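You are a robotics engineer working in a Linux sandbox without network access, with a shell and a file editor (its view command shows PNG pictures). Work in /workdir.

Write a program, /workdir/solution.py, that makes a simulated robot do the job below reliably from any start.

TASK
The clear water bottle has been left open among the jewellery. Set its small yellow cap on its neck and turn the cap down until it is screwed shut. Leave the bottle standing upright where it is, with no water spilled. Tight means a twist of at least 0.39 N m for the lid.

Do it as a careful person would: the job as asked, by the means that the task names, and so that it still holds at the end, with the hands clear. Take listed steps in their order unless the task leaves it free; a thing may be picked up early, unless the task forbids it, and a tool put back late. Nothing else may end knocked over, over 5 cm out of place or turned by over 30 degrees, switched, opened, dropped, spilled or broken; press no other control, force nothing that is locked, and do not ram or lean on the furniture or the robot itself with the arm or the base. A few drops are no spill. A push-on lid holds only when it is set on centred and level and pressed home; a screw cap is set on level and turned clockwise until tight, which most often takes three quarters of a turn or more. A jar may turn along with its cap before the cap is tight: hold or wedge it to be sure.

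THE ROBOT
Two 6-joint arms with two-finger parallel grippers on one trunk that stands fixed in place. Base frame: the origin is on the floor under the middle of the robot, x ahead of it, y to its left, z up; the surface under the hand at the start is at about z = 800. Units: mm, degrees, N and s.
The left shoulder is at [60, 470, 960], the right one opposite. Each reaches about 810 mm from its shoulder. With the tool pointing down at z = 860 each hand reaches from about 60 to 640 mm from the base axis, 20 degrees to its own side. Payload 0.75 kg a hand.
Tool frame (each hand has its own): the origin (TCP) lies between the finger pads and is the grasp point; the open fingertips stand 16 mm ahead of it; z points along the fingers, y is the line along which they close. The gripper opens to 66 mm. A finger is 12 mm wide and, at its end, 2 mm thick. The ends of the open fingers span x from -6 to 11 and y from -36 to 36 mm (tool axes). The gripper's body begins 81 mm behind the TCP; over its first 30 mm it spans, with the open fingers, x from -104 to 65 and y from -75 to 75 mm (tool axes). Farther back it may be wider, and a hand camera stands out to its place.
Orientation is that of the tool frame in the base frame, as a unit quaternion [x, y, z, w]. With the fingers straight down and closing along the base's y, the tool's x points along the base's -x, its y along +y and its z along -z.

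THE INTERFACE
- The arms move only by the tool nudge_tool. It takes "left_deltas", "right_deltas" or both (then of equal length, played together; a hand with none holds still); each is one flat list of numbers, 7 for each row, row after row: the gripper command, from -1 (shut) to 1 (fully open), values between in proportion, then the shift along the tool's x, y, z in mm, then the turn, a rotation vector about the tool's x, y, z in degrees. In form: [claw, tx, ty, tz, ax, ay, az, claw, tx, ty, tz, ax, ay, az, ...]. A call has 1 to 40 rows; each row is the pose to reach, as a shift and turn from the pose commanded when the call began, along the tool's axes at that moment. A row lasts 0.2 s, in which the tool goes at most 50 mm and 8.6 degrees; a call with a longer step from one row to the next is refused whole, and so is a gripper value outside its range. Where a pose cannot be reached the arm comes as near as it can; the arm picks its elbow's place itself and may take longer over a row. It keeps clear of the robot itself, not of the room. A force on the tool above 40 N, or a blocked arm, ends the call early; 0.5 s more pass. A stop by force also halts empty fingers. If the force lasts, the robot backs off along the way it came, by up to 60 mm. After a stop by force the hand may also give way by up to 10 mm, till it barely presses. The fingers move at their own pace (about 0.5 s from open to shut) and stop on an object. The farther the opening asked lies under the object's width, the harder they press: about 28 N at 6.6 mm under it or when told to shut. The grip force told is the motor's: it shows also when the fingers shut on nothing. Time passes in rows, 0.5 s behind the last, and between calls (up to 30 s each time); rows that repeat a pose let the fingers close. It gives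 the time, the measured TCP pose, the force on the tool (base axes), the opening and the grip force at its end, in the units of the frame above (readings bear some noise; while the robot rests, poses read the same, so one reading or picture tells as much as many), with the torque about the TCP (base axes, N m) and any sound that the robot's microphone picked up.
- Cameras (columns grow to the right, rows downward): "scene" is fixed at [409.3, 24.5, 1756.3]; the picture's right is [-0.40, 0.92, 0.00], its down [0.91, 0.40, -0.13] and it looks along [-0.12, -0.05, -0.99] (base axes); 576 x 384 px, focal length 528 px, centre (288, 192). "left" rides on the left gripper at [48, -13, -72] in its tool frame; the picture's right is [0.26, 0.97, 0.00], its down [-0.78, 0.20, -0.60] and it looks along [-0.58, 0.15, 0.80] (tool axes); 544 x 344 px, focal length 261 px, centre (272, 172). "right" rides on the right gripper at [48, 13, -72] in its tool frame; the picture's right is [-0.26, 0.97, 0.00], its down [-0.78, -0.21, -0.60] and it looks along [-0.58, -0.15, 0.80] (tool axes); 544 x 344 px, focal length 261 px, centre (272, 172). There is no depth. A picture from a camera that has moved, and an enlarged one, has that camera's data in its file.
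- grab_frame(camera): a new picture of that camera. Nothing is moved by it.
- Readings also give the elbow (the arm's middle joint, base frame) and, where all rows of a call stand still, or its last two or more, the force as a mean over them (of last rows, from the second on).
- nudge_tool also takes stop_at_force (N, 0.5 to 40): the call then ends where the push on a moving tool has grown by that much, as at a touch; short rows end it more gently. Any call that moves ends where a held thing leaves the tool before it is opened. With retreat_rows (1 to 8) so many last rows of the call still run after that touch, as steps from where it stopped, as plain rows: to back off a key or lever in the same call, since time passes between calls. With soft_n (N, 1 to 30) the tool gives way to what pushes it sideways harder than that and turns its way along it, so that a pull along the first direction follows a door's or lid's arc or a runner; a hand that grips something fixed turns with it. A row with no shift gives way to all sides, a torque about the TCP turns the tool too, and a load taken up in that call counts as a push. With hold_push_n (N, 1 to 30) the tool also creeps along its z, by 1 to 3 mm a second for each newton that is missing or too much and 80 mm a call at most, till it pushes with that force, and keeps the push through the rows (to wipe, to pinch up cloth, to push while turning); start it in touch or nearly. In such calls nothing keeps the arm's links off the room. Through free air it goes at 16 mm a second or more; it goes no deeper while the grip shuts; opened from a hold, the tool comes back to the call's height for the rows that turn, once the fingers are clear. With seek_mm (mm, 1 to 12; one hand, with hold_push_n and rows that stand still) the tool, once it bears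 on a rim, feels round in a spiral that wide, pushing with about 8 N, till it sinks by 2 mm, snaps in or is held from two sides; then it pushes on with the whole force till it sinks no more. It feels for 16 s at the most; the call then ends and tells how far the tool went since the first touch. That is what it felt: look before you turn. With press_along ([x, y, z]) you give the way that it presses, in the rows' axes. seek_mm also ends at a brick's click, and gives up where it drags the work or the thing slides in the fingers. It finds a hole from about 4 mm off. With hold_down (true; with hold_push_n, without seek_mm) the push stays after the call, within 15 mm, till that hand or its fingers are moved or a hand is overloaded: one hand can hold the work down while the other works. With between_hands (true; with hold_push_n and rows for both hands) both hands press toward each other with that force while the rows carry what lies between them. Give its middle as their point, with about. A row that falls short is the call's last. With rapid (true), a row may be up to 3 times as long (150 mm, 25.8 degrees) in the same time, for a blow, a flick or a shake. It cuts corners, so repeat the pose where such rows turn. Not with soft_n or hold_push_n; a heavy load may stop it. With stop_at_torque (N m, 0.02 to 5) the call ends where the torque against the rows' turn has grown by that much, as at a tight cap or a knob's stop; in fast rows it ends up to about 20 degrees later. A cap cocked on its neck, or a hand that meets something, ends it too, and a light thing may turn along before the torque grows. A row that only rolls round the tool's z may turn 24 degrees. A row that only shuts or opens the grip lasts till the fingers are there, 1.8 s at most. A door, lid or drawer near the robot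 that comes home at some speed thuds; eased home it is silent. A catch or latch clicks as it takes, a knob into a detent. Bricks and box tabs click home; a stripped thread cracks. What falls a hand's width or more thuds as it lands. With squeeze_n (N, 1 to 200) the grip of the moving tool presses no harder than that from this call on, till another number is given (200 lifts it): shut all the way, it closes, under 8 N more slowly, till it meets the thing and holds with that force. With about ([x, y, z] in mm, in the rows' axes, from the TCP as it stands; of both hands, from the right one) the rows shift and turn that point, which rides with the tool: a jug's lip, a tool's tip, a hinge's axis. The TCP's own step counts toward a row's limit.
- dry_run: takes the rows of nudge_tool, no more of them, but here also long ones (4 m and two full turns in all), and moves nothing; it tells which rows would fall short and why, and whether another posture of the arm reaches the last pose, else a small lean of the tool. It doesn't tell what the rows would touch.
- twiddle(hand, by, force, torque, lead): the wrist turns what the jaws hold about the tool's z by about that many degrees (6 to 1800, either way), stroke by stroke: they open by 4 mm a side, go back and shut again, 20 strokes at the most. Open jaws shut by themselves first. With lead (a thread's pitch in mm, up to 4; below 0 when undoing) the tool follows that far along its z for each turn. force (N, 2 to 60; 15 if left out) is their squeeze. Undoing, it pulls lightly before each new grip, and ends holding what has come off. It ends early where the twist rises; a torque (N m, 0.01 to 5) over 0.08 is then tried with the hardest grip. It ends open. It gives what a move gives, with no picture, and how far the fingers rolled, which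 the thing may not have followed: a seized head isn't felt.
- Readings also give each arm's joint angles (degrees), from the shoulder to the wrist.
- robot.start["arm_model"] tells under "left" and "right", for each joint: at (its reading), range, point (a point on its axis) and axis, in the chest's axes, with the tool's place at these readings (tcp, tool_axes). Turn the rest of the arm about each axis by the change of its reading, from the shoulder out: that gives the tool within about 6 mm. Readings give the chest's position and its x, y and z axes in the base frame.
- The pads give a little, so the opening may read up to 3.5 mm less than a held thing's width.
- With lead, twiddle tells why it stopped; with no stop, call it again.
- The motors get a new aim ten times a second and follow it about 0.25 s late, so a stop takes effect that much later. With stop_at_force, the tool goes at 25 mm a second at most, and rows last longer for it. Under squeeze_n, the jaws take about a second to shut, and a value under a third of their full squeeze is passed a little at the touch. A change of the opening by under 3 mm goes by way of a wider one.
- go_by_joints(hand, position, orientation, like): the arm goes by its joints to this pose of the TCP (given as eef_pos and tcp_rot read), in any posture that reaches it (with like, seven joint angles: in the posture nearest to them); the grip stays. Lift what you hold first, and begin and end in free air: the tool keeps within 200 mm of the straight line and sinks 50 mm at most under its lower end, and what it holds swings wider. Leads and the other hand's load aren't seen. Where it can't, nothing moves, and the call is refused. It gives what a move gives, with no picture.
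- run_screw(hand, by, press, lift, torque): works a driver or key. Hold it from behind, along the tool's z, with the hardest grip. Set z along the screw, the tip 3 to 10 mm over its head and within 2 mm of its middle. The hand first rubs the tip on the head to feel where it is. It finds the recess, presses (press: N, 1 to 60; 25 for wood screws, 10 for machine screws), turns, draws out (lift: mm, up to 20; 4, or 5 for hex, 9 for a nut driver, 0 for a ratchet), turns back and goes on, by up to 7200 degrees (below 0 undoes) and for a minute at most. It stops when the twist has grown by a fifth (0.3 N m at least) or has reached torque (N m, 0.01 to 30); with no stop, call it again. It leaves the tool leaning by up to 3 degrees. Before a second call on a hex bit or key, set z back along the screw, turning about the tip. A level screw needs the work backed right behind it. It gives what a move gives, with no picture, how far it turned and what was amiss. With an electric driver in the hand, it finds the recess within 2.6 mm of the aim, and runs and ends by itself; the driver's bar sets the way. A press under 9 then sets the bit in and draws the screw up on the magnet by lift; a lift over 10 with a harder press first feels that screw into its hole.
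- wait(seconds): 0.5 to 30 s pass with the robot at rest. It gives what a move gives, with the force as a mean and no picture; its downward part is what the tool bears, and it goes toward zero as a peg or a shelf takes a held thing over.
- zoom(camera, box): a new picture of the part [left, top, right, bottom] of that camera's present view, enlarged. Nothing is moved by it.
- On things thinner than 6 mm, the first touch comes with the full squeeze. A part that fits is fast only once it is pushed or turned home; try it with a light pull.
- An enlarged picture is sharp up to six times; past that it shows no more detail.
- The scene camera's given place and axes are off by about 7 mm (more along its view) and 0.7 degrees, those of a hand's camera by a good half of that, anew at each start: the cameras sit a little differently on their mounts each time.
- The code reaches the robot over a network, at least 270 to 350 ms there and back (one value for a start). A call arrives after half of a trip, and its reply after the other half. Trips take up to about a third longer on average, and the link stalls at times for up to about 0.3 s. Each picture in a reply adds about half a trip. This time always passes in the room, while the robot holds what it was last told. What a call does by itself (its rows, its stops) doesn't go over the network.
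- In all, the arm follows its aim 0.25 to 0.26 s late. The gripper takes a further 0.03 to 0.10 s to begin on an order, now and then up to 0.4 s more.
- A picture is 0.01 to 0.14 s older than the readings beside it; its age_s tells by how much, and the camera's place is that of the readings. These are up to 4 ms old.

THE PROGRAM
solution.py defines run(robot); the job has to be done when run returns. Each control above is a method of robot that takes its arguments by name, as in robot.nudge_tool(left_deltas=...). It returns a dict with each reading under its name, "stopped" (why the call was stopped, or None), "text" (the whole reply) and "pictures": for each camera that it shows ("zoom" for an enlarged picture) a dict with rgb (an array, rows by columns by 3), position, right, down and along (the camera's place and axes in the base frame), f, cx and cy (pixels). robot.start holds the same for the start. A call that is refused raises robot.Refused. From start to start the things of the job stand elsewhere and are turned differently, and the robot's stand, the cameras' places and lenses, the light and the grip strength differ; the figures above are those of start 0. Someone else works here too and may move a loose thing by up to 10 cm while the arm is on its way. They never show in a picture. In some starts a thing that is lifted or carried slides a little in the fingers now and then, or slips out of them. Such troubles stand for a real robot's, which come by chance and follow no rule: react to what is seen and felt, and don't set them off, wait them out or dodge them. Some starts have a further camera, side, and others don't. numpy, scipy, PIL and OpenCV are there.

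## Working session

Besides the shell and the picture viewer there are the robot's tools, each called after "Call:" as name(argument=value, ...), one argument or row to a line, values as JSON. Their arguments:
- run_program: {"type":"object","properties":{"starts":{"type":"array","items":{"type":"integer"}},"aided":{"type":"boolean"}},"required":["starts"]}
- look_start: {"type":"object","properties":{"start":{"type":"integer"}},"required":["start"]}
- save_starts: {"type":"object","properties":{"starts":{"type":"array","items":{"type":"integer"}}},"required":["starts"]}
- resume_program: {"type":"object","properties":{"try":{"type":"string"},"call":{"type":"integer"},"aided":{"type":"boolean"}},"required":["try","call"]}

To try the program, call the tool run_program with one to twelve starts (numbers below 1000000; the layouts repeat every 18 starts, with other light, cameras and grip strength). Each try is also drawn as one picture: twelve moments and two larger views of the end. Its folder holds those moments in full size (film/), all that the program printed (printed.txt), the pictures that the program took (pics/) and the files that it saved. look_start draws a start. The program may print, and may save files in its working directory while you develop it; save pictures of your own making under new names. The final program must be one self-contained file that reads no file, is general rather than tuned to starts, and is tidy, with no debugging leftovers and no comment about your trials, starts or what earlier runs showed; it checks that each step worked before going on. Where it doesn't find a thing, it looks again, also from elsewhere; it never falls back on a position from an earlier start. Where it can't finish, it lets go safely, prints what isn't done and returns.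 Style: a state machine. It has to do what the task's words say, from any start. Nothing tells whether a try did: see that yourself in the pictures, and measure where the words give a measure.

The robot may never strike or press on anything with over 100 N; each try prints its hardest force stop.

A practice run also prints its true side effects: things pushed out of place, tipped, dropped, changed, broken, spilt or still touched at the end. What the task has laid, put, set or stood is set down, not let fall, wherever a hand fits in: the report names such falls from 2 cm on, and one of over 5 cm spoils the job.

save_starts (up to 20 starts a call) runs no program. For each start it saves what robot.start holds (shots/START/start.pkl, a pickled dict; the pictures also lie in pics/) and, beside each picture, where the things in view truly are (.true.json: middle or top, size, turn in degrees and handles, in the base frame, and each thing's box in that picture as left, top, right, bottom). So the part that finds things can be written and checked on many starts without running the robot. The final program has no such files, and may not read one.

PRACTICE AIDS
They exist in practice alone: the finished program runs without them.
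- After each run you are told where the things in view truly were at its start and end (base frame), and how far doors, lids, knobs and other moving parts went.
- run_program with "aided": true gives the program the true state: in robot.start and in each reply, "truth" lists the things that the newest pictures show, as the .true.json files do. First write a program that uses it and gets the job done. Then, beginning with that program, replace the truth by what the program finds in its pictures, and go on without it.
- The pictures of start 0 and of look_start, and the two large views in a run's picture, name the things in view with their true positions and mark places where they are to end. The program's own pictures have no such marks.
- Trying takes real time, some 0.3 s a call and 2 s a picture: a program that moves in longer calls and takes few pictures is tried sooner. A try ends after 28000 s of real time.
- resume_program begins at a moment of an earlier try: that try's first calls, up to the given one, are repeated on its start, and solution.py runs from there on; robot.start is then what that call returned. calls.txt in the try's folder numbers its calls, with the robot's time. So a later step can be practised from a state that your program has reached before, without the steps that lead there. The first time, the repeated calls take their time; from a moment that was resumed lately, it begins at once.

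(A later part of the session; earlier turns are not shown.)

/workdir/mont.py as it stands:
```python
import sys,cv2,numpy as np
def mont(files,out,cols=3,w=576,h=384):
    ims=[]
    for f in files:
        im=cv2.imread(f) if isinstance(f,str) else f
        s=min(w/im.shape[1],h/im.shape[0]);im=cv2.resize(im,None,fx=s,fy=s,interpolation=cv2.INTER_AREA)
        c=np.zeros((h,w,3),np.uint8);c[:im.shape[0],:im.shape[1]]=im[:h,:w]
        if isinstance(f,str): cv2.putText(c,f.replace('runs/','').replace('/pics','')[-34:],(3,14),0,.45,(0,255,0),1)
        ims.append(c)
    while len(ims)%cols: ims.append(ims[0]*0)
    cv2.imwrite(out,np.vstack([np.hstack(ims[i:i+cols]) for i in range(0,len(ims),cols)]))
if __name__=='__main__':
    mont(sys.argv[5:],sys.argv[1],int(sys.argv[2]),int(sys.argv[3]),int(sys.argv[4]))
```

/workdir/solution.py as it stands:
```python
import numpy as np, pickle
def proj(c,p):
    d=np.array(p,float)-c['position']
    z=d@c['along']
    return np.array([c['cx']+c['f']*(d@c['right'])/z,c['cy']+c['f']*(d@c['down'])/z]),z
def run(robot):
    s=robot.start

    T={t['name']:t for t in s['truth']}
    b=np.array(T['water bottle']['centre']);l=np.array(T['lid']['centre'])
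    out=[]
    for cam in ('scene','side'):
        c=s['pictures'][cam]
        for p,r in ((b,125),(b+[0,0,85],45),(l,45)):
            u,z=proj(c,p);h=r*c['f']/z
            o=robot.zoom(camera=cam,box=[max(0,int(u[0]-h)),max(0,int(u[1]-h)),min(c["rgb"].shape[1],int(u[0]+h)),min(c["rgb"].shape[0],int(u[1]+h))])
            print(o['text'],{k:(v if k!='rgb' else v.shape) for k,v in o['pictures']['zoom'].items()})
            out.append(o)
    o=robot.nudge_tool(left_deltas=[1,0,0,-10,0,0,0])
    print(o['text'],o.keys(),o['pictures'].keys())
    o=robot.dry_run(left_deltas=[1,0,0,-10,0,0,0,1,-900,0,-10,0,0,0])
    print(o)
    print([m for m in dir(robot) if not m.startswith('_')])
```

```bash
cd /workdir; cat > base.py <<'E'
import numpy as np, cv2, pickle
from scipy.spatial.transform import Rotation as Rot
np.set_printoptions(precision=1,suppress=True,linewidth=170)
UP = np.array([0., 0., 1.])
def unit(v): return np.asarray(v, float) / np.linalg.norm(v)
def turn(axis, degrees): return Rot.from_rotvec(unit(axis) * np.radians(degrees)).as_matrix()
def rotvec(matrix): return Rot.from_matrix(matrix).as_rotvec(degrees=True)
def from_rotvec(v): return Rot.from_rotvec(v, degrees=True).as_matrix()
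def attitude(heading, lean): return turn(UP, heading) @ turn([0, 1, 0], 180 - lean)
def bearing(v): return np.degrees(np.arctan2(v[1],v[0]))
def project(c,p):
    d=np.asarray(p,float)-c['position']
    z=d@c['along']
    return np.stack([c['cx']+c['f']*(d@c['right'])/z,c['cy']+c['f']*(d@c['down'])/z],-1),z
class Rig:
    def __init__(s,robot):
        s.robot=robot;s.now=dict(robot.start);s.log=[]
    def call(s,name,**k):
        r=getattr(s.robot,name)(**k);s.now.update(r)
        if r['stopped']:print('STOP',r['stopped'])
        return r
    def truth(s,n):
        return {t['name']:t for t in s.now.get('truth',[])}.get(n)
    def shot(s,cam,box=None,tag=''):
        r=s.call('zoom',camera=cam,box=box) if box else s.call('grab_frame',camera=cam)
        p=list(r['pictures'].values())[0]
        s.log.append(dict(tag=tag,cam=cam,pic=p,now={k:v for k,v in s.now.items() if k!='pictures'}))
        return p
    def save(s): pickle.dump(s.log,open('log.pkl','wb'))
class Arm:
    def __init__(s,rig,name):
        s.rig=rig;s.name=name;s.claw=1.
        st=rig.robot.start
        s.shoulder=np.array(st['chest position'])+np.array(st['arm_model'][name]['point'][1])@np.array(st['chest axes'])
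        s.cp,s.cR=s.pos,s.rot
    def read(s,k): return np.array(s.rig.now[f'{s.name}_{k}'])
    @property
    def pos(s): return s.read('eef_pos')
    @property
    def rot(s): return Rot.from_quat(s.read('tcp_rot')).as_matrix()
    def rows(s,poses,**k):
        for i in range(0,len(poses),40):
            d=[]
            for p,R in poses[i:i+40]: d+=[s.claw,*(s.cR.T@(p-s.cp)),*rotvec(s.cR.T@R)]
            r=s.rig.call('nudge_tool',**{s.name+'_deltas':[float(x) for x in d]},**k)
            if r['stopped']:
                s.cp,s.cR=s.pos,s.rot;return r
            s.cp,s.cR=p,R
        return r
    def go(s,p,R=None,mm=25,deg=6,**k):
        R=s.cR if R is None else R;p=np.array(p,float)
        w=rotvec(R@s.cR.T);n=int(max(np.linalg.norm(p-s.cp)/mm,np.linalg.norm(w)/deg))+1
        return s.rows([(s.cp+(p-s.cp)*t,from_rotvec(w*t)@s.cR) for t in np.arange(1,n+1)/n],**k)
    def settle(s,p,R=None,n=3,**k):
        R=s.rot if R is None else R
        for i in range(n):
            s.go(s.cp+p-s.pos,R@s.rot.T@s.cR,**k)
            if np.linalg.norm(p-s.pos)<1:break
    def grip(s,c,**k):
        s.claw=c;return s.rows([(s.cp,s.cR)]*2,**k)
    def show(s,t=''):
        print(t,s.name[0],'t',s.rig.now['time'],s.pos,'err',s.pos-s.cp,rotvec(s.rot@s.cR.T),'F',s.read('contact_force'),'M',s.read('moment').tolist(),'g',s.read('grip_width'),s.read('grip_force'),'q',s.read('joint angles').round().astype(int))
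E
cat > e1.py <<'E'
def run(robot):
    g=Rig(robot);L=Arm(g,'left');R=Arm(g,'right')
    b=np.array(g.truth('water bottle')['centre']);c=np.array(g.truth('lid')['centre'])
    try:
        R.go([300,-300,1120],attitude(30,0));R.show()
        A=attitude(-30,45)
        L.go(c+[0,0,150]-60*A[:,2],A);L.show();g.shot('left',tag='cap far')
        for d in (80,40,15):
            L.go(c+[0,0,15]-d*A[:,2],A);L.show();L.settle(c+[0,0,15]-d*A[:,2],A);L.show('  settled')
            g.shot('left',tag=f'cap {d}');g.shot('left',[172,50,372,176],tag=f'capz {d}')
        L.go(L.cp+[0,0,40])
        for d in ([2,0,0],)*3+([-2,0,0],)*4+([0,2,0],)*3+([0,-2,0],)*4+([0,0,2],)*3+([0,0,-2],)*4:
            L.go(L.cp+d);L.show(str(d))
        L.go([300,100,1080],A)
        h=bearing(b-L.shoulder)
        top=np.r_[b[:2],1013]
        L.go(top+[0,0,70],attitude(h,45));L.show()
        for a in (0,45,22,0,-22,-45):
            A=attitude(h+a,45)
            L.settle(top+[0,0,10]-25*A[:,2],A);L.show(str(a))
            g.shot('left',[152,10,392,162],tag=f'ringz {a}')
            if a==0:g.shot('left',tag=f'ring {a}')
        g.shot('scene')
        L.go(top+[-80,80,90],attitude(h,45))
        h=bearing(b-R.shoulder);A=attitude(h,90);P=np.r_[b[:2],960]
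        R.go(P-150*A[:,2]+[0,0,100],attitude(h,20));R.show()
        R.go(P-120*A[:,2],A);R.show()
        for d in (120,70,45):
            R.settle(P-d*A[:,2],A);R.show();g.shot('right',tag=f'hold {d}')
        g.shot('scene')
    finally: g.save()
E
cat base.py e1.py > solution.py
```

```text
(no output)
```

Call:
run_program(
  starts=[0],
  aided=true,
)

```text
start 0: the program ran to its end; ended at 96 s after 81 calls; force stops 0; side effects: none; picture: runs/004_start0/film.png
truly, at the start (base frame, mm): water bottle middle [478.0, 25.0, 907.0], turned 34.0 degrees; lid middle [370.0, -30.0, 806.0], turned -90.0 degrees; rose gold butterfly bracelet middle [599.0, -132.0, 854.0], turned -88.0 degrees; rose gold butterfly bracelet chain middle [596.0, -93.0, 844.0]; rose gold marquise ring middle [529.0, -310.0, 820.0], turned -88.0 degrees
truly, at the end (base frame, mm): water bottle middle [478.0, 25.0, 907.0], turned 34.0 degrees; lid middle [370.0, -30.0, 806.0], turned -90.0 degrees; rose gold butterfly bracelet chain middle [596.0, -93.0, 844.0]; rose gold butterfly bracelet middle [599.0, -132.0, 854.0], turned -88.0 degrees; silver butterfly bracelet chain middle [634.0, -94.0, 846.0]; silver butterfly bracelet middle [636.0, -131.0, 854.0], turned -88.0 degrees; bracelet display block middle [618.0, -132.0, 827.0], turned -90.0 degrees; rose gold butterfly bracelet chain middle [599.0, -170.0, 844.0]; silver butterfly bracelet chain middle [636.0, -169.0, 846.0]; rose gold knot ring middle [559.0, -241.0, 820.0], turned -91.0 degrees; silver knot ring middle [581.0, -241.0, 820.0], turned -92.0 degrees; rose gold blossom ring middle [602.0, -242.0, 819.0], turned -91.0 degrees; knot ring tray middle [594.0, -242.0, 811.0],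 turned -91.0 degrees; gold pearl ring middle [623.0, -242.0, 820.0], turned -91.0 degrees; rose gold marquise ring middle [529.0, -310.0, 820.0], turned -88.0 degrees; pearl sprig ring middle [552.0, -309.0, 820.0], turned -88.0 degrees
1 0.0 q [ 67  33   0  92 -57  31  81]
[0, 0, -2] l t 42.3 [359.1 -22.6 862.6] err [ -0.4   3.1 -11.1] [1.3 0.5 0. ] F [ 0.2  1.8 -2.6] M [-0.09, 0.13, -0.04] g 66.1 0.0 q [ 67  33   0  92 -57  31  81]
[0, 0, -2] l t 43.4 [359.6 -23.1 863.2] err [ 0.1  2.6 -8.5] [1.1 0.4 0.1] F [-1.7  3.2 -1.9] M [0.07, 0.03, 0.2] g 66.1 0.1 q [ 67  33   0  92 -57  31  81]
[0, 0, -2] l t 44.5 [360.2 -23.2 863.9] err [ 0.7  2.5 -5.8] [0.9 0.3 0.3] F [-0.7  0.  -0.4] M [0.17, 0.05, 0.27] g 66.1 0.1 q [ 67  33   0  92 -58  31  82]
[0, 0, -2] l t 45.6 [360.3 -23.6 864.6] err [ 0.8  2.1 -3.1] [0.7 0.1 0.2] F [-1.3  2.1  1. ] M [0.21, 0.03, 0.31] g 66.1 0.1 q [ 67  33   0  92 -58  30  82]
 l t 51.1 [ 475.4   27.5 1083.6] err [-2.6  2.5  0.6] [-0.1  0.1  0. ] F [-12.8  13.1  -7.2] M [-0.12, -0.22, -0.02] g 66.1 0.0 q [47 22  0 67  0 47  0]
0 l t 54.9 [ 465.8   38.4 1041. ] err [  2.   -0.5 -15.1] [1.3 1.1 0.3] F [ 14.1 -14.5   3.1] M [0.31, 0.18, 0.0] g 66.1 0.0 q [47 19  0 79  0 37  0]
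45 l t 60.8 [ 461.8   24.2 1037.6] err [-0.6 -1.4 -0.7] [0.2 0.1 0. ] F [ 4.9 -8.9  5. ] M [0.31, 0.02, 0.18] g 66.1 0.2 q [ 60  33   0  57 -40  68  66]
22 l t 65.2 [ 463.1   33.3 1040.6] err [  1.8  -2.1 -15.7] [1.2 1.1 0.1] F [ 10.3 -14.9   1.1] M [-0.05, 0.11, -0.04] g 66.1 0.1 q [ 54  22   0  74 -29  46  42]
0 l t 68.5 [ 465.5   38.  1041.2] err [  0.5  -2.9 -14.8] [0.8 1.5 0.2] F [ 2.8 -4.1 -4.4] M [-0.33, -0.13, 0.0] g 66.1 0.1 q [47 19  0 79  1 37  0]
-22 l t 73.4 [ 472.6   40.6 1041.3] err [0.5 0.9 3. ] [-0.4  0.1  0. ] F [-1.5  1.6  2.6] M [0.16, 0.33, -0.19] g 66.1 0.0 q [ 39  22   0  74  29  46 -43]
-45 l t 76.7 [ 478.1   42.1 1040.7] err [-1.5  0.3  0.8] [-0.1  0.1 -0. ] F [-19.1  11.3  -5.9] M [-0.01, -0.25, 0.21] g 66.1 0.0 q [ 34  32   0  58  40  68 -66]
 r t 83.6 [ 381.1  -94.6 1061.8] err [-0.1 -5.   1.8] [-0.   0.5 -0.4] F [-11.6 -13.5  -6.9] M [-0.37, 0.2, -0.04] g 66.1 0.0 q [49 13  0 75  0 72  0]
 r t 87.0 [401.7 -65.5 966.4] err [1.1 1.2 6.4] [ 0.5 -0.  -0.1] F [3.1 1.9 5.9] M [-0.25, 0.25, 0.01] g 66.1 0.0 q [ 50  22   0 125   0 -58   0]
 r t 88.0 [401.1 -66.5 960.1] err [1.6 1.4 6.5] [ 1.   0.  -0.4] F [4.4 2.6 7. ] M [-0.31, 0.27, 0.09] g 66.1 0.1 q [ 50  23   0 126   0 -59   0]
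 r t 92.2 [434.1 -27.7 958.2] err [-1.3 -1.2  0.6] [0.1 0.6 0.2] F [-8.4 -8.3  6.8] M [-0.3, 0.3, -0.06] g 66.1 0.0 q [ 50  28   0 114   0 -52   0]
 r t 95.0 [449.8  -9.3 960.4] err [-0.6 -2.4  3. ] [0.3 0.2 0.1] F [ -9.2 -12.    4. ] M [0.15, -0.17, 0.07] g 66.1 0.0 q [ 50  31   0 108   0 -49   0]
```

```bash
cd /workdir; head -32 runs/004_start0/printed.txt | sed 's/ M .* q/ q/'; ls runs/004_start0; python mont.py /tmp/m.png 4 440 280 $(ls runs/004_start0/pics/*.png | grep -v 000_)
```

```text
 r t 2.3 [ 302.4 -298.8 1116.8] err [ 2.4  1.2 -3.2] [ 0.1  0.5 -0.1] F [10.3  7.9  8.2] q [ 35 -11   0  91   0 100   5]
 l t 5.2 [ 333.9   -7.8 1005. ] err [0.6 1.  6.6] [-0.5  0.   0.3] F [ 0.7 -1.9  6.3] q [ 70  17   0  89 -41  44  63]
 l t 7.7 [323.   -4.1 886.5] err [ 2.  -2.4  8.9] [-0.7 -0.5  0.3] F [ 0.2 -2.2  3.9] q [ 71  26   0 100 -63  32  90]
  settled l t 10.9 [319.9  -0.9 875. ] err [0.9 0.3 3.3] [-0.2 -0.3  0.1] F [-1.2  2.4  2.1] q [ 71  27   0 101 -63  31  91]
 l t 13.2 [343.7 -14.4 851.8] err [-1.8  1.5  2.5] [ 0.1 -0.   0.2] F [-5.3 10.6  4.3] q [ 69  32   0  96 -65  29  92]
  settled l t 14.5 [345.9 -16.2 848.7] err [-1.4  1.1  1.9] [-0.  -0.1  0.3] F [-5.5 12.7  4.6] q [ 69  33   0  96 -66  29  92]
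 l t 16.6 [359.1 -22.6 834.6] err [-1.7  2.1  3. ] [0.1 0.1 0.2] F [-6.  11.4  4.8] q [ 67  36   0  93 -66  28  91]
  settled l t 20.0 [361.7 -25.6 829.7] err [ 0.2 -1.9 -0. ] [ 0.2 -0.1 -0.1] F [ 1.9 -6.6  1.4] q [ 67  38   0  92 -66  28  91]
[2, 0, 0] l t 23.6 [359.9 -20.4 851.8] err [ -3.6   3.3 -17.9] [ 2.   0.8 -0.2] F [-1.1  0.6 -7.1] q [ 67  34   0  92 -58  30  82]
[2, 0, 0] l t 24.9 [362.7 -20.2 853.5] err [ -2.8   3.5 -16.2] [ 1.8  0.7 -0.1] F [-0.4  0.2 -5.1] q [ 67  34   0  92 -58  30  82]
[2, 0, 0] l t 25.9 [364.4 -20.5 855.5] err [ -3.1   3.2 -14.2] [1.6 0.6 0. ] F [-2.   3.2 -3.7] q [ 67  34   0  91 -57  30  81]
[-2, 0, 0] l t 27.1 [365.3 -21.2 856.4] err [ -0.2   2.5 -13.3] [ 1.5  0.6 -0. ] F [ 0.3 -1.1 -4.6] q [ 66  34   0  91 -57  30  81]
[-2, 0, 0] l t 28.2 [363.9 -22.3 856.7] err [  0.4   1.4 -13. ] [1.3 0.6 0.1] F [  5.8 -13.1  -6.6] q [ 67  34   0  91 -57  30  82]
[-2, 0, 0] l t 29.4 [361.7 -22.9 856.4] err [  0.2   0.8 -13.3] [ 1.2  0.5 -0. ] F [  7.  -14.1  -7.4] q [ 67  34   0  91 -58  30  82]
[-2, 0, 0] l t 30.4 [360.  -22.7 856. ] err [  0.5   1.  -13.7] [1.3 0.5 0. ] F [  6.8 -15.   -7.1] q [ 67  34   0  92 -58  30  82]
[0, 2, 0] l t 31.6 [358.8 -21.2 855.4] err [ -0.7   0.5 -14.3] [ 1.5  0.5 -0.1] F [  6.5 -15.4  -6.6] q [ 67  34   0  92 -58  30  82]
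[0, 2, 0] l t 32.6 [358.4 -19.3 855.4] err [ -1.1   0.4 -14.3] [ 1.6  0.5 -0. ] F [  5.9 -16.2  -6.9] q [ 67  34   0  92 -58  30  83]
[0, 2, 0] l t 33.7 [358.7 -17.4 855.2] err [ -0.8   0.3 -14.5] [1.5 0.6 0.1] F [  5.2 -15.6  -5.9] q [ 67  34   0  93 -59  30  83]
[0, -2, 0] l t 34.7 [358.7 -17.2 855.4] err [ -0.8   2.5 -14.3] [ 1.5  0.6 -0. ] F [ 3.8 -8.3 -5.5] q [ 67  33   0  93 -59  30  83]
[0, -2, 0] l t 35.8 [358.7 -17.7 855.8] err [ -0.8   4.  -13.9] [1.4 0.6 0.1] F [-1.   4.3 -5.2] q [ 67  33   0  93 -59  30  83]
[0, -2, 0] l t 36.9 [359.6 -19.9 858.8] err [  0.1   3.8 -10.9] [1.1 0.4 0.1] F [-1.6  6.5 -3.5] q [ 67  33   0  92 -58  30  83]
[0, -2, 0] l t 38.0 [359.2 -21.8 860.9] err [-0.3  3.9 -8.8] [ 0.9  0.3 -0. ] F [-2.4  7.4 -3. ] q [ 67  33   0  92 -58  30  83]
[0, 0, 2] l t 39.0 [359.4 -22.3 861.8] err [-0.1  3.4 -9.9] [1.  0.3 0.1] F [-2.1  7.1 -2.1] q [ 67  33   0  92 -58  30  82]
[0, 0, 2] l t 40.1 [359.1 -22.2 861.6] err [ -0.4   3.5 -12.1] [ 1.2  0.5 -0. ] F [-0.6  2.6 -5.7] q [ 67  33   0  92 -57  30  82]
[0, 0, 2] l t 41.2 [359.  -22.1 862. ] err [ -0.5   3.6 -13.7] [ 1.5  0.6 -0. ] F [-1.1  4.7 -6.6] q [ 67  33   0  92 -57  31  81]
[0, 0, -2] l t 42.3 [359.1 -22.6 862.6] err [ -0.4   3.1 -11.1] [1.3 0.5 0. ] F [ 0.2  1.8 -2.6] q [ 67  33   0  92 -57  31  81]
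[0, 0, -2] l t 43.4 [359.6 -23.1 863.2] err [ 0.1  2.6 -8.5] [1.1 0.4 0.1] F [-1.7  3.2 -1.9] q [ 67  33   0  92 -57  31  81]
[0, 0, -2] l t 44.5 [360.2 -23.2 863.9] err [ 0.7  2.5 -5.8] [0.9 0.3 0.3] F [-0.7  0.  -0.4] q [ 67  33   0  92 -58  31  82]
[0, 0, -2] l t 45.6 [360.3 -23.6 864.6] err [ 0.8  2.1 -3.1] [0.7 0.1 0.2] F [-1.3  2.1  1. ] q [ 67  33   0  92 -58  30  82]
 l t 51.1 [ 475.4   27.5 1083.6] err [-2.6  2.5  0.6] [-0.1  0.1  0. ] F [-12.8  13.1  -7.2] q [47 22  0 67  0 47  0]
0 l t 54.9 [ 465.8   38.4 1041. ] err [  2.   -0.5 -15.1] [1.3 1.1 0.3] F [ 14.1 -14.5   3.1] q [47 19  0 79  0 37  0]
45 l t 60.8 [ 461.8   24.2 1037.6] err [-0.6 -1.4 -0.7] [0.2 0.1 0. ] F [ 4.9 -8.9  5. ] q [ 60  33   0  57 -40  68  66]
calls.txt
film
film.png
log.pkl
pics
printed.txt
solution.py
```

View /tmp/m.png

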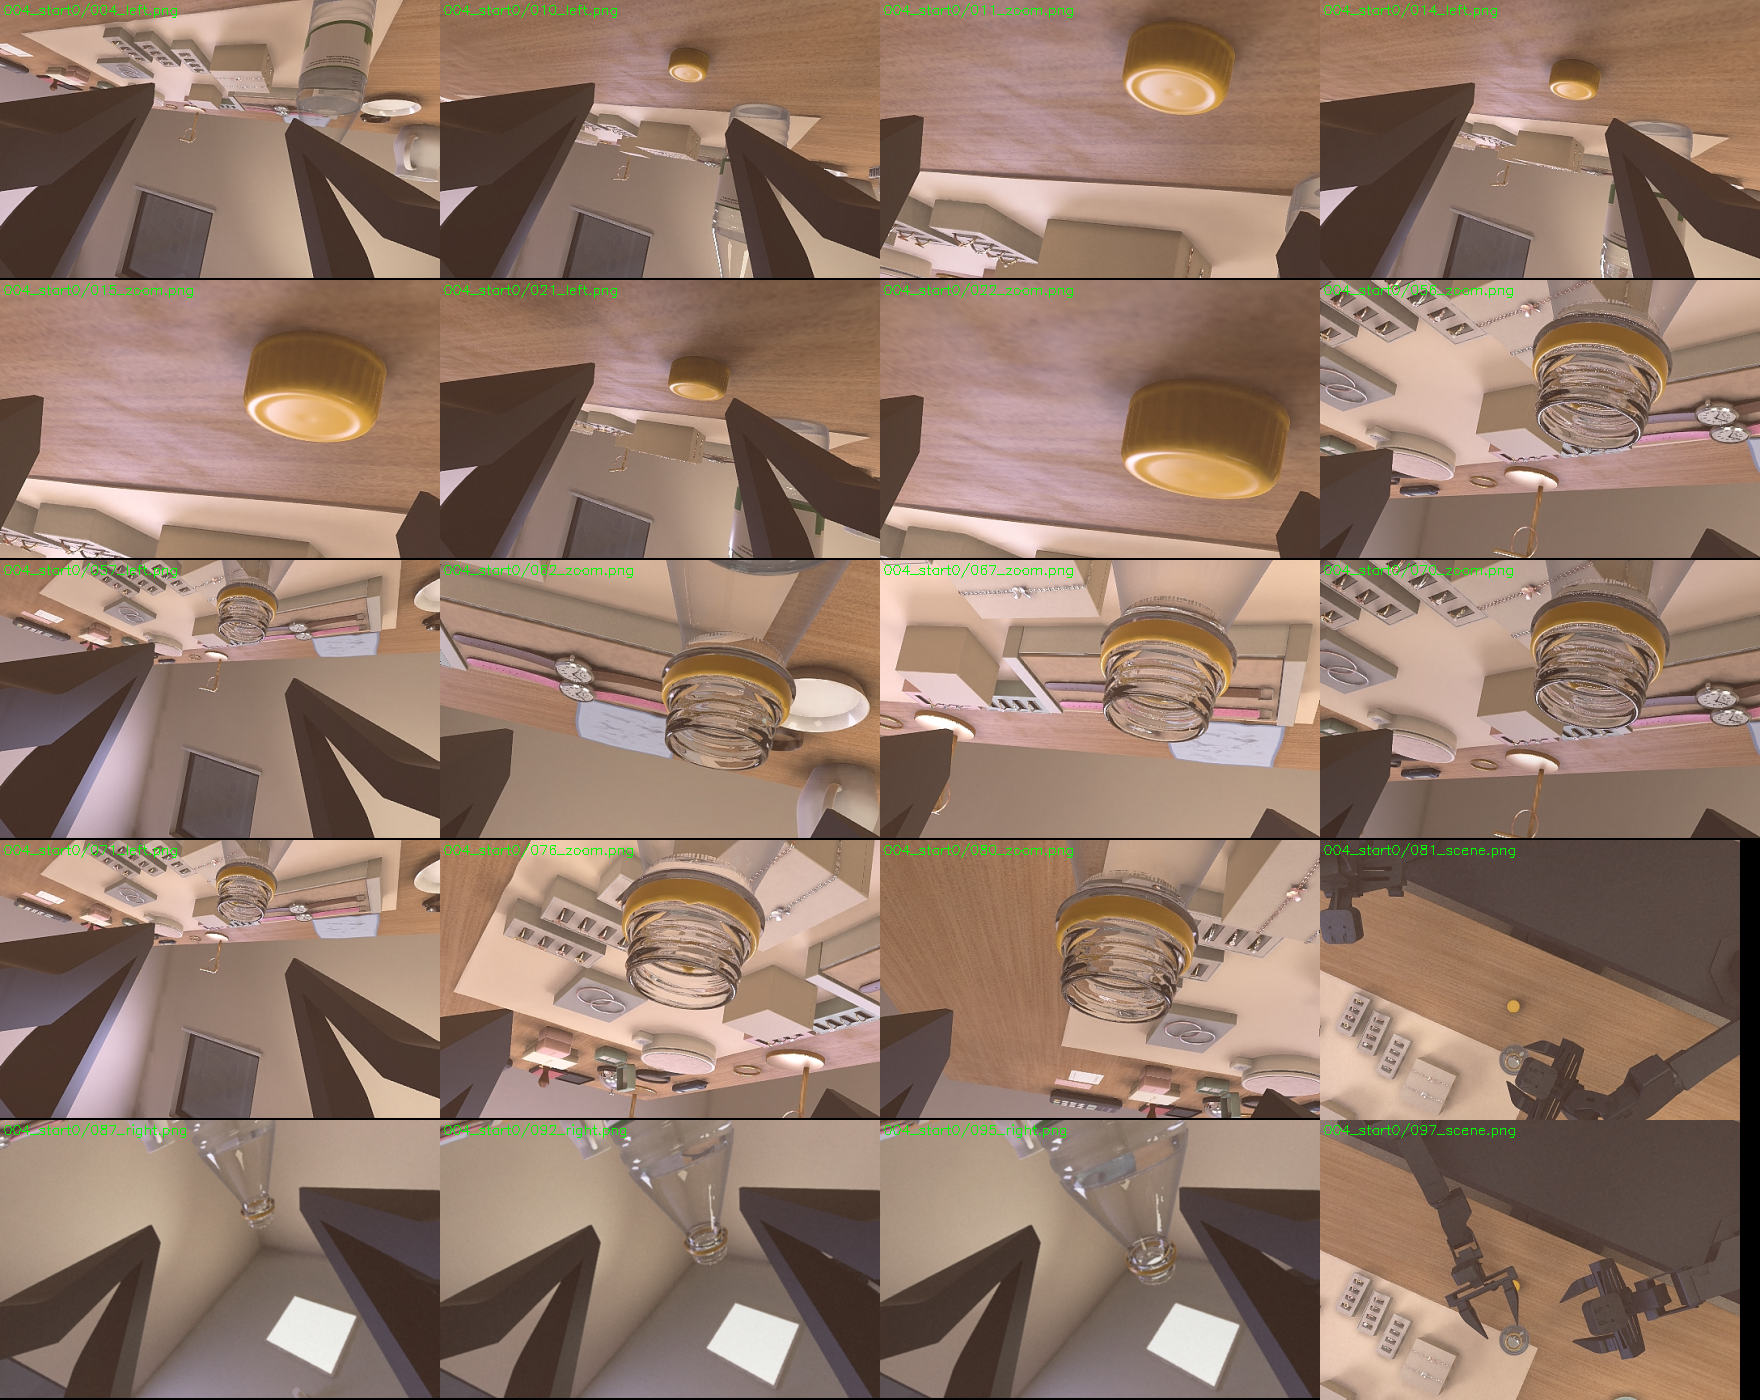

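```bash
cd /workdir; cat > t2.py <<'E'
import cv2,numpy as np
from mont import mont
ims=[]
for f in ['022_zoom','056_zoom','062_zoom']:
    im=cv2.imread(f'runs/004_start0/pics/{f}.png')[::-1,::-1]
    im={'022_zoom':im[55:255,15:275],'056_zoom':im[120:320,20:280],'062_zoom':im[70:270,55:315]}[f]
    x=cv2.GaussianBlur(im.astype(np.float32),(0,0),1);b,g,r=x[...,0],x[...,1],x[...,2]
    y=(g-b)/(g+b+r)*3
    y2=((g-b)-.5*(r-g))/(g+b+r)*3
    ims+=[cv2.resize(k,None,fx=2.2,fy=2.2,interpolation=cv2.INTER_CUBIC) for k in (im,cv2.applyColorMap(np.clip(y*300,0,255).astype(np.uint8),cv2.COLORMAP_JET),cv2.applyColorMap(np.clip(y2*300+60,0,255).astype(np.uint8),cv2.COLORMAP_JET))]
mont(ims,'/tmp/m.png',3,572,440)
E
python t2.py
```

```text
(no output)
```

View /tmp/m.png

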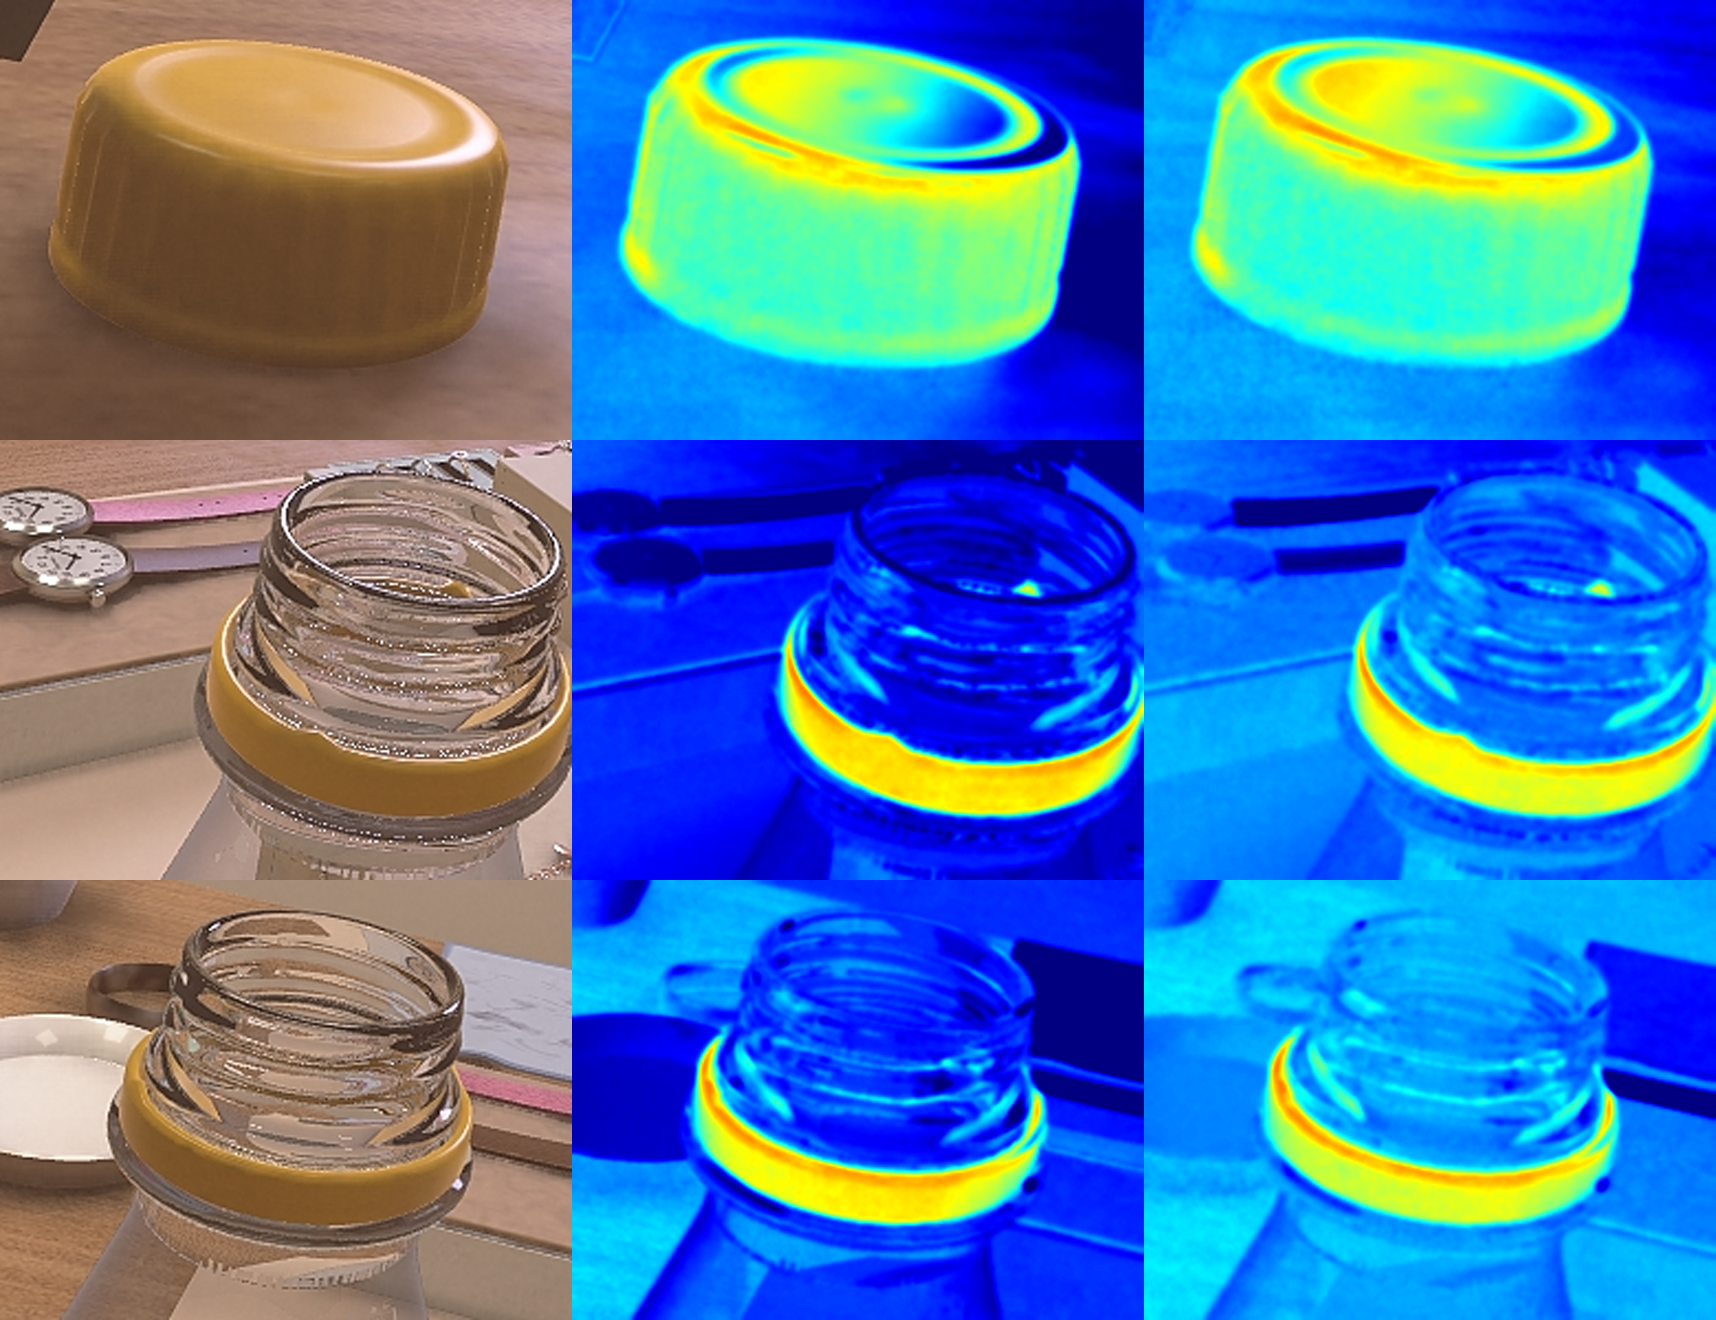

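```bash
cd /workdir; cat > vis.py <<'E'
from scipy.ndimage import map_coordinates
from scipy.optimize import least_squares
CAP=np.array([(15.3,-6.5),(15.8,-5.9),(15.8,-5.2),(15.35,3.9),(14.9,5.2),(14.2,6.05),(13.0,6.5)])
RING=np.array([(15.4,-2.0),(15.4,1.3),(14.8,2.0)])
RING_BORE=14.3
def yellowness(pic,blur=1.):
    x=cv2.GaussianBlur(pic['rgb'].astype(np.float32),(0,0),blur)
    return 3*(x[...,1]-x[...,2])/(x.sum(-1)+30)
def frame_of(axis,toward):
    x=unit(toward-axis*(toward@axis))
    return np.c_[x,np.cross(axis,x),axis]
def ray(pic,uv):
    return unit(pic['along']+pic['right']*(uv[0]-pic['cx'])/pic['f']+pic['down']*(uv[1]-pic['cy'])/pic['f'])
def outline(pic,profile,centre,axis,count=160):
    F=frame_of(axis,pic['position']-centre)
    a=np.radians(np.arange(0,360,3.))
    loc=np.concatenate([np.c_[r*np.cos(a),r*np.sin(a),np.full_like(a,z)] for r,z in profile])
    uv=project(pic,centre+loc@F.T)[0]
    idx=cv2.convexHull(uv.astype(np.float32),returnPoints=False).ravel();idx=np.r_[idx,idx[0]]
    seg=np.diff(uv[idx],axis=0);arc=np.r_[0,np.cumsum(np.linalg.norm(seg,axis=1))]
    at=(np.arange(count)+.5)*arc[-1]/count
    pts=np.stack([np.interp(at,arc,loc[idx,k]) for k in range(3)],-1)
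    t=seg[np.searchsorted(arc,at)-1];n=np.c_[t[:,1],-t[:,0]]/np.linalg.norm(t,axis=1)[:,None]
    return pts,n,F
def cap_edges(pic,centre,axis):
    pts,n,F=outline(pic,CAP,centre,axis)
    return pts@F.T,n
def ring_edges(pic,centre,axis):
    pts,n,F=outline(pic,RING,centre,axis)
    steep=unit(pic['position']-centre)@axis
    if steep>.9: return pts@F.T,n
    keep=pts[:,0]>-4;pts,n=pts[keep],n[keep]
    if steep>0:
        a=np.radians(np.linspace(-70,70,50))
        inner=np.c_[RING_BORE*np.cos(a),RING_BORE*np.sin(a),np.full_like(a,RING[-1,1])]
        uv=project(pic,centre+inner@F.T)[0];t=np.gradient(uv,axis=0);m=np.c_[t[:,1],-t[:,0]]/np.linalg.norm(t,axis=1)[:,None]
        m*=np.sign(m[25]@(project(pic,centre+F@inner[25]+axis)[0]-uv[25]))
        pts,n=np.r_[pts,inner],np.r_[n,m]
    return pts@F.T,n
def fit(pic,edges,centre,axis,reach=4.,stiff=.05,dbg=None):
    centre=np.array(centre,float);axis0=axis
    scale=pic['f']/project(pic,centre)[1]
    Y=yellowness(pic,max(.7,scale*.15))
    for span in (reach,reach,reach*.6,1.5,1.,.7,.7):
        pts,n=edges(pic,centre,axis)
        uv=project(pic,centre+pts)[0]
        s=np.linspace(-1,1,61)*max(span*scale,2.5);h=max(1.,.25*scale)
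        def sample(o):
            q=uv[:,None]+n[:,None]*(s+o)[None,:,None]
            return map_coordinates(Y,[q[...,1]-.5,q[...,0]-.5],order=1,cval=np.nan)
        drop=np.nan_to_num(sample(-h)-sample(h))
        k=drop.argmax(1);st=drop.max(1)
        w=np.clip(st/(np.percentile(st,70)+1e-6),0,1)*(st>.03)
        hit=uv+n*s[k][:,None]
        F=frame_of(axis,pic['right']+.3*pic['down'])[:,:2]
        def res(x):
            R=from_rotvec(F@x[3:])
            e=((project(pic,centre+x[:3]+pts@R.T)[0]-hit)*n).sum(1)/scale
            sig=span*.15
            return np.r_[w*np.sign(e)*sig*np.sqrt(np.log1p((e/sig)**2)),stiff*np.degrees(R@axis-axis0)]
        x=least_squares(res,np.zeros(5),method='lm',max_nfev=120).x
        R=from_rotvec(F@x[3:]);centre=centre+x[:3];axis=R@axis
    e=((project(pic,centre+pts@R.T)[0]-hit)*n).sum(1)/scale
    good=(abs(e)<max(.3,.8/scale))&(w>.3)
    if dbg is not None: dbg.update(uv=project(pic,centre+pts@R.T)[0],hit=hit,good=good,e=e,pts=pts,n=n,st=st)
    return centre,axis,good.mean()
def blobs(pic,thr):
    Y=yellowness(pic)
    cs=cv2.findContours((Y>thr).astype(np.uint8),cv2.RETR_EXTERNAL,cv2.CHAIN_APPROX_NONE)[0]
    return sorted([c[:,0]+.5 for c in cs],key=lambda c:-cv2.contourArea(c.astype(np.float32)))
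def rough(pic,c,dia,axis=UP):
    d=pic['along']+np.outer((c[:,0]-pic['cx'])/pic['f'],pic['right'])+np.outer((c[:,1]-pic['cy'])/pic['f'],pic['down'])
    m=unit(d.mean(0));side=unit(np.cross(m,axis));up=np.cross(side,m)
    d=d/(d@m)[:,None];a,b=d@side,d@up
    return pic['position']+dia/np.ptp(a)*(m+side*(a.max()+a.min())/2+up*(b.max()+b.min())/2)
E
cat > dv.py <<'E'
exec(open('base.py').read());exec(open('vis.py').read())
from mont import mont
def draw(pic,dbgs,z=2,crop=True):
    im=cv2.resize(pic['rgb'][:,:,::-1],None,fx=z,fy=z,interpolation=cv2.INTER_CUBIC)
    for d in dbgs:
        for u,h,g in zip(d['uv'],d['hit'],d['good']):
            cv2.circle(im,tuple((u*z).astype(int)),2,(0,255,0) if g else (0,0,255),-1)
    if crop and dbgs:
        a=np.concatenate([d['uv'] for d in dbgs])*z;lo=np.maximum(a.min(0)-40,0).astype(int);hi=(a.max(0)+40).astype(int)
        if (hi-lo).min()>20 and lo[0]<im.shape[1]-9 and lo[1]<im.shape[0]-9: im=im[lo[1]:hi[1],lo[0]:hi[0]]
    return im[::-1,::-1].copy()
E
cat > t3.py <<'E'
from dv import *
log=pickle.load(open('runs/004_start0/log.pkl','rb'));ims=[]
for e in log:
    p=e['pic'];d={}
    if e['tag'].startswith('capz'):
        c,a,q=fit(p,cap_edges,rough(p,blobs(p,.27)[0],31.3),UP,stiff=.005,dbg=d);t=[370,-30,806.5]
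    elif e['tag'].startswith('ringz'):
        c,a,q=fit(p,ring_edges,rough(p,blobs(p,.4)[0],30.8)+[0,0,2],UP,stiff=.005,dbg=d);t=[478,25,998]
    else: continue
    print(e['tag'],c-t,np.degrees(a[:2]),round(q,2),d['e'][d['good']].std().round(3));ims.append(draw(p,[d]))
mont(ims,'/tmp/m.png',3,440,330)
import json
for f,ed,t in(('002',ring_edges,[415,125,998]),('003',cap_edges,[370,-80,806.5]),('006',cap_edges,[370,-80,806.5])):
    p={k:np.array(v) for k,v in json.load(open(f'runs/003_start3/pics/{f}_zoom.json')).items()};p['rgb']=cv2.imread(f'runs/003_start3/pics/{f}_zoom.png')[:,:,::-1]
    c,a,q=fit(p,ed,rough(p,blobs(p,.4)[0],31),UP,stiff=1);print(f,c-t,q,np.linalg.norm(c-p['position'])/np.linalg.norm(t-p['position']))
E
time python t3.py
```

```text
capz 80 [19.8 15.3 -1.9] [ 0.7 -4.6] 0.68 0.129
capz 40 [18.9 13.4 -1.4] [-0.1 -3.2] 0.8 0.141
capz 15 [18.7 12.1 -1.3] [-0.7 -2.3] 0.84 0.119
ringz 0 [ 2.9  7.2 -5.6] [ 1.  -1.3] 0.67 0.097
ringz 45 [ 5.  11.1 -1.5] [-1.2 -1.5] 0.96 0.092
ringz 22 [ 6.8 10.5 -4.9] [ 0.5 -2. ] 0.88 0.107
ringz 0 [ 3.   7.2 -5.5] [ 0.6 -1.1] 0.69 0.092
ringz -22 [ 0.7  3.  -3.6] [ 1.8 -1.4] 0.94 0.109
ringz -45 [ 0.8  2.8 -0.3] [ 1.7 -0.6] 0.96 0.094
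002 [ 5.3  2.7 31.8] 1.0 0.9577327369969675
003 [ 7.3  4.5 11.4] 0.95625 0.9874262950351924
006 [ 5.6 -4.8  8.5] 0.99375 0.9927143802236703
real	0m1.167s
user	0m1.154s
sys	0m0.145s
```

View /tmp/m.png

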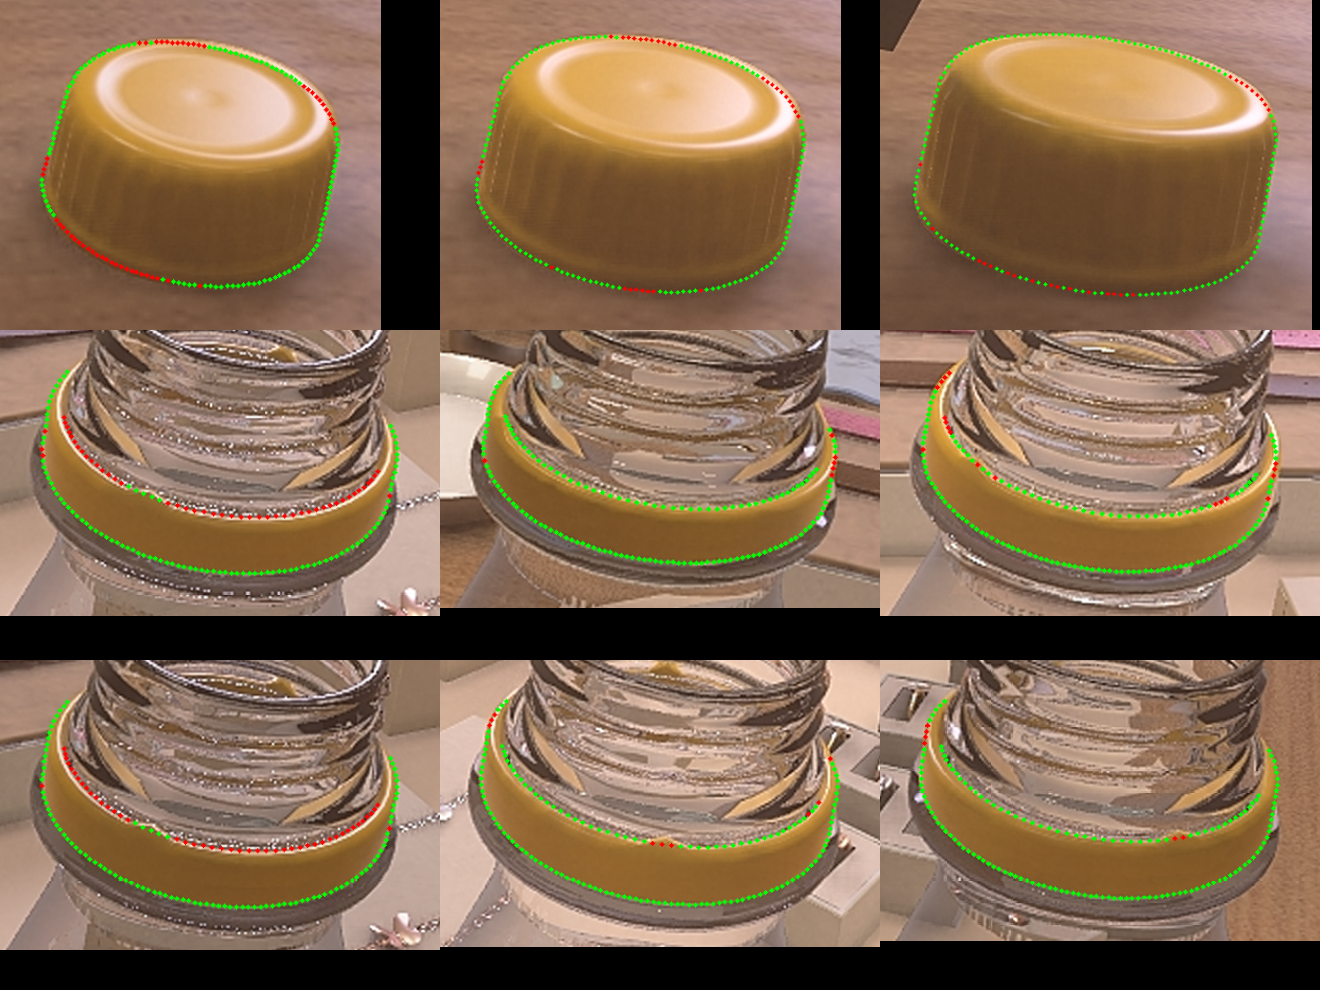

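```bash
cd /workdir; cat > e2.py <<'E'
def run(robot):
    g=Rig(robot);L=Arm(g,'left');R=Arm(g,'right')
    b=np.array(g.truth('water bottle')['centre']);c=np.array(g.truth('lid')['centre'])
    def sh(t):print(t,g.now['time'],L.pos-L.cp,rotvec(L.rot@L.cR.T),L.read('contact_force'))
    try:
        L.go([330,260,1000],attitude(-30,0));R.go([330,-300,1000],attitude(30,0))
        for a in(L,R):
            for c_ in (1,0,-1):
                a.grip(c_);g.shot(a.name,[152,50,392,202],tag=f'fing {c_}')
            a.grip(1)
        A=attitude(-45,45)
        L.go([420,110,1050],A);sh('up')
        for i in range(2): g.call('wait',seconds=3);sh('wait3')
        for i in range(2): L.rows([(L.cp,L.cR)]*15);sh('still3')
        L.go(L.cp+[0,0,40]);sh('up')
        L.go(L.cp-[0,0,40]);sh('down')
        L.rows([(L.cp,L.cR)]*15);sh('still3')
        for d in([20,20,0],[-20,-20,0],[20,-20,0],[-20,20,0]):
            L.go(L.cp+d);sh(str(d))
        for rep in (1,2):
            L.go(L.cp+[20,20,30]);sh('up')
            p=L.cp
            L.rows([(p+np.array([3,3,12])*(-1)**k*(1-k/8),A) for k in range(9) for _ in range(rep)]);sh('dither')
            L.go(L.cp-[20,20,30]);sh('down')
            p=L.cp
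            L.rows([(p-np.array([3,3,12])*(-1)**k*(1-k/8),A) for k in range(9) for _ in range(rep)]);sh('dither')
        h=bearing(b-R.shoulder);A=attitude(h,90);P=np.r_[b[:2],960]
        R.go(P-150*A[:,2]+[0,0,100],attitude(h,20))
        for d in (100,45):
            R.go(P-d*A[:,2],A);g.shot('right',[222,70,422,230],tag=f'hold {d}')
    finally: g.save()
E
cat base.py e2.py > solution.py
```

```text
(no output)
```

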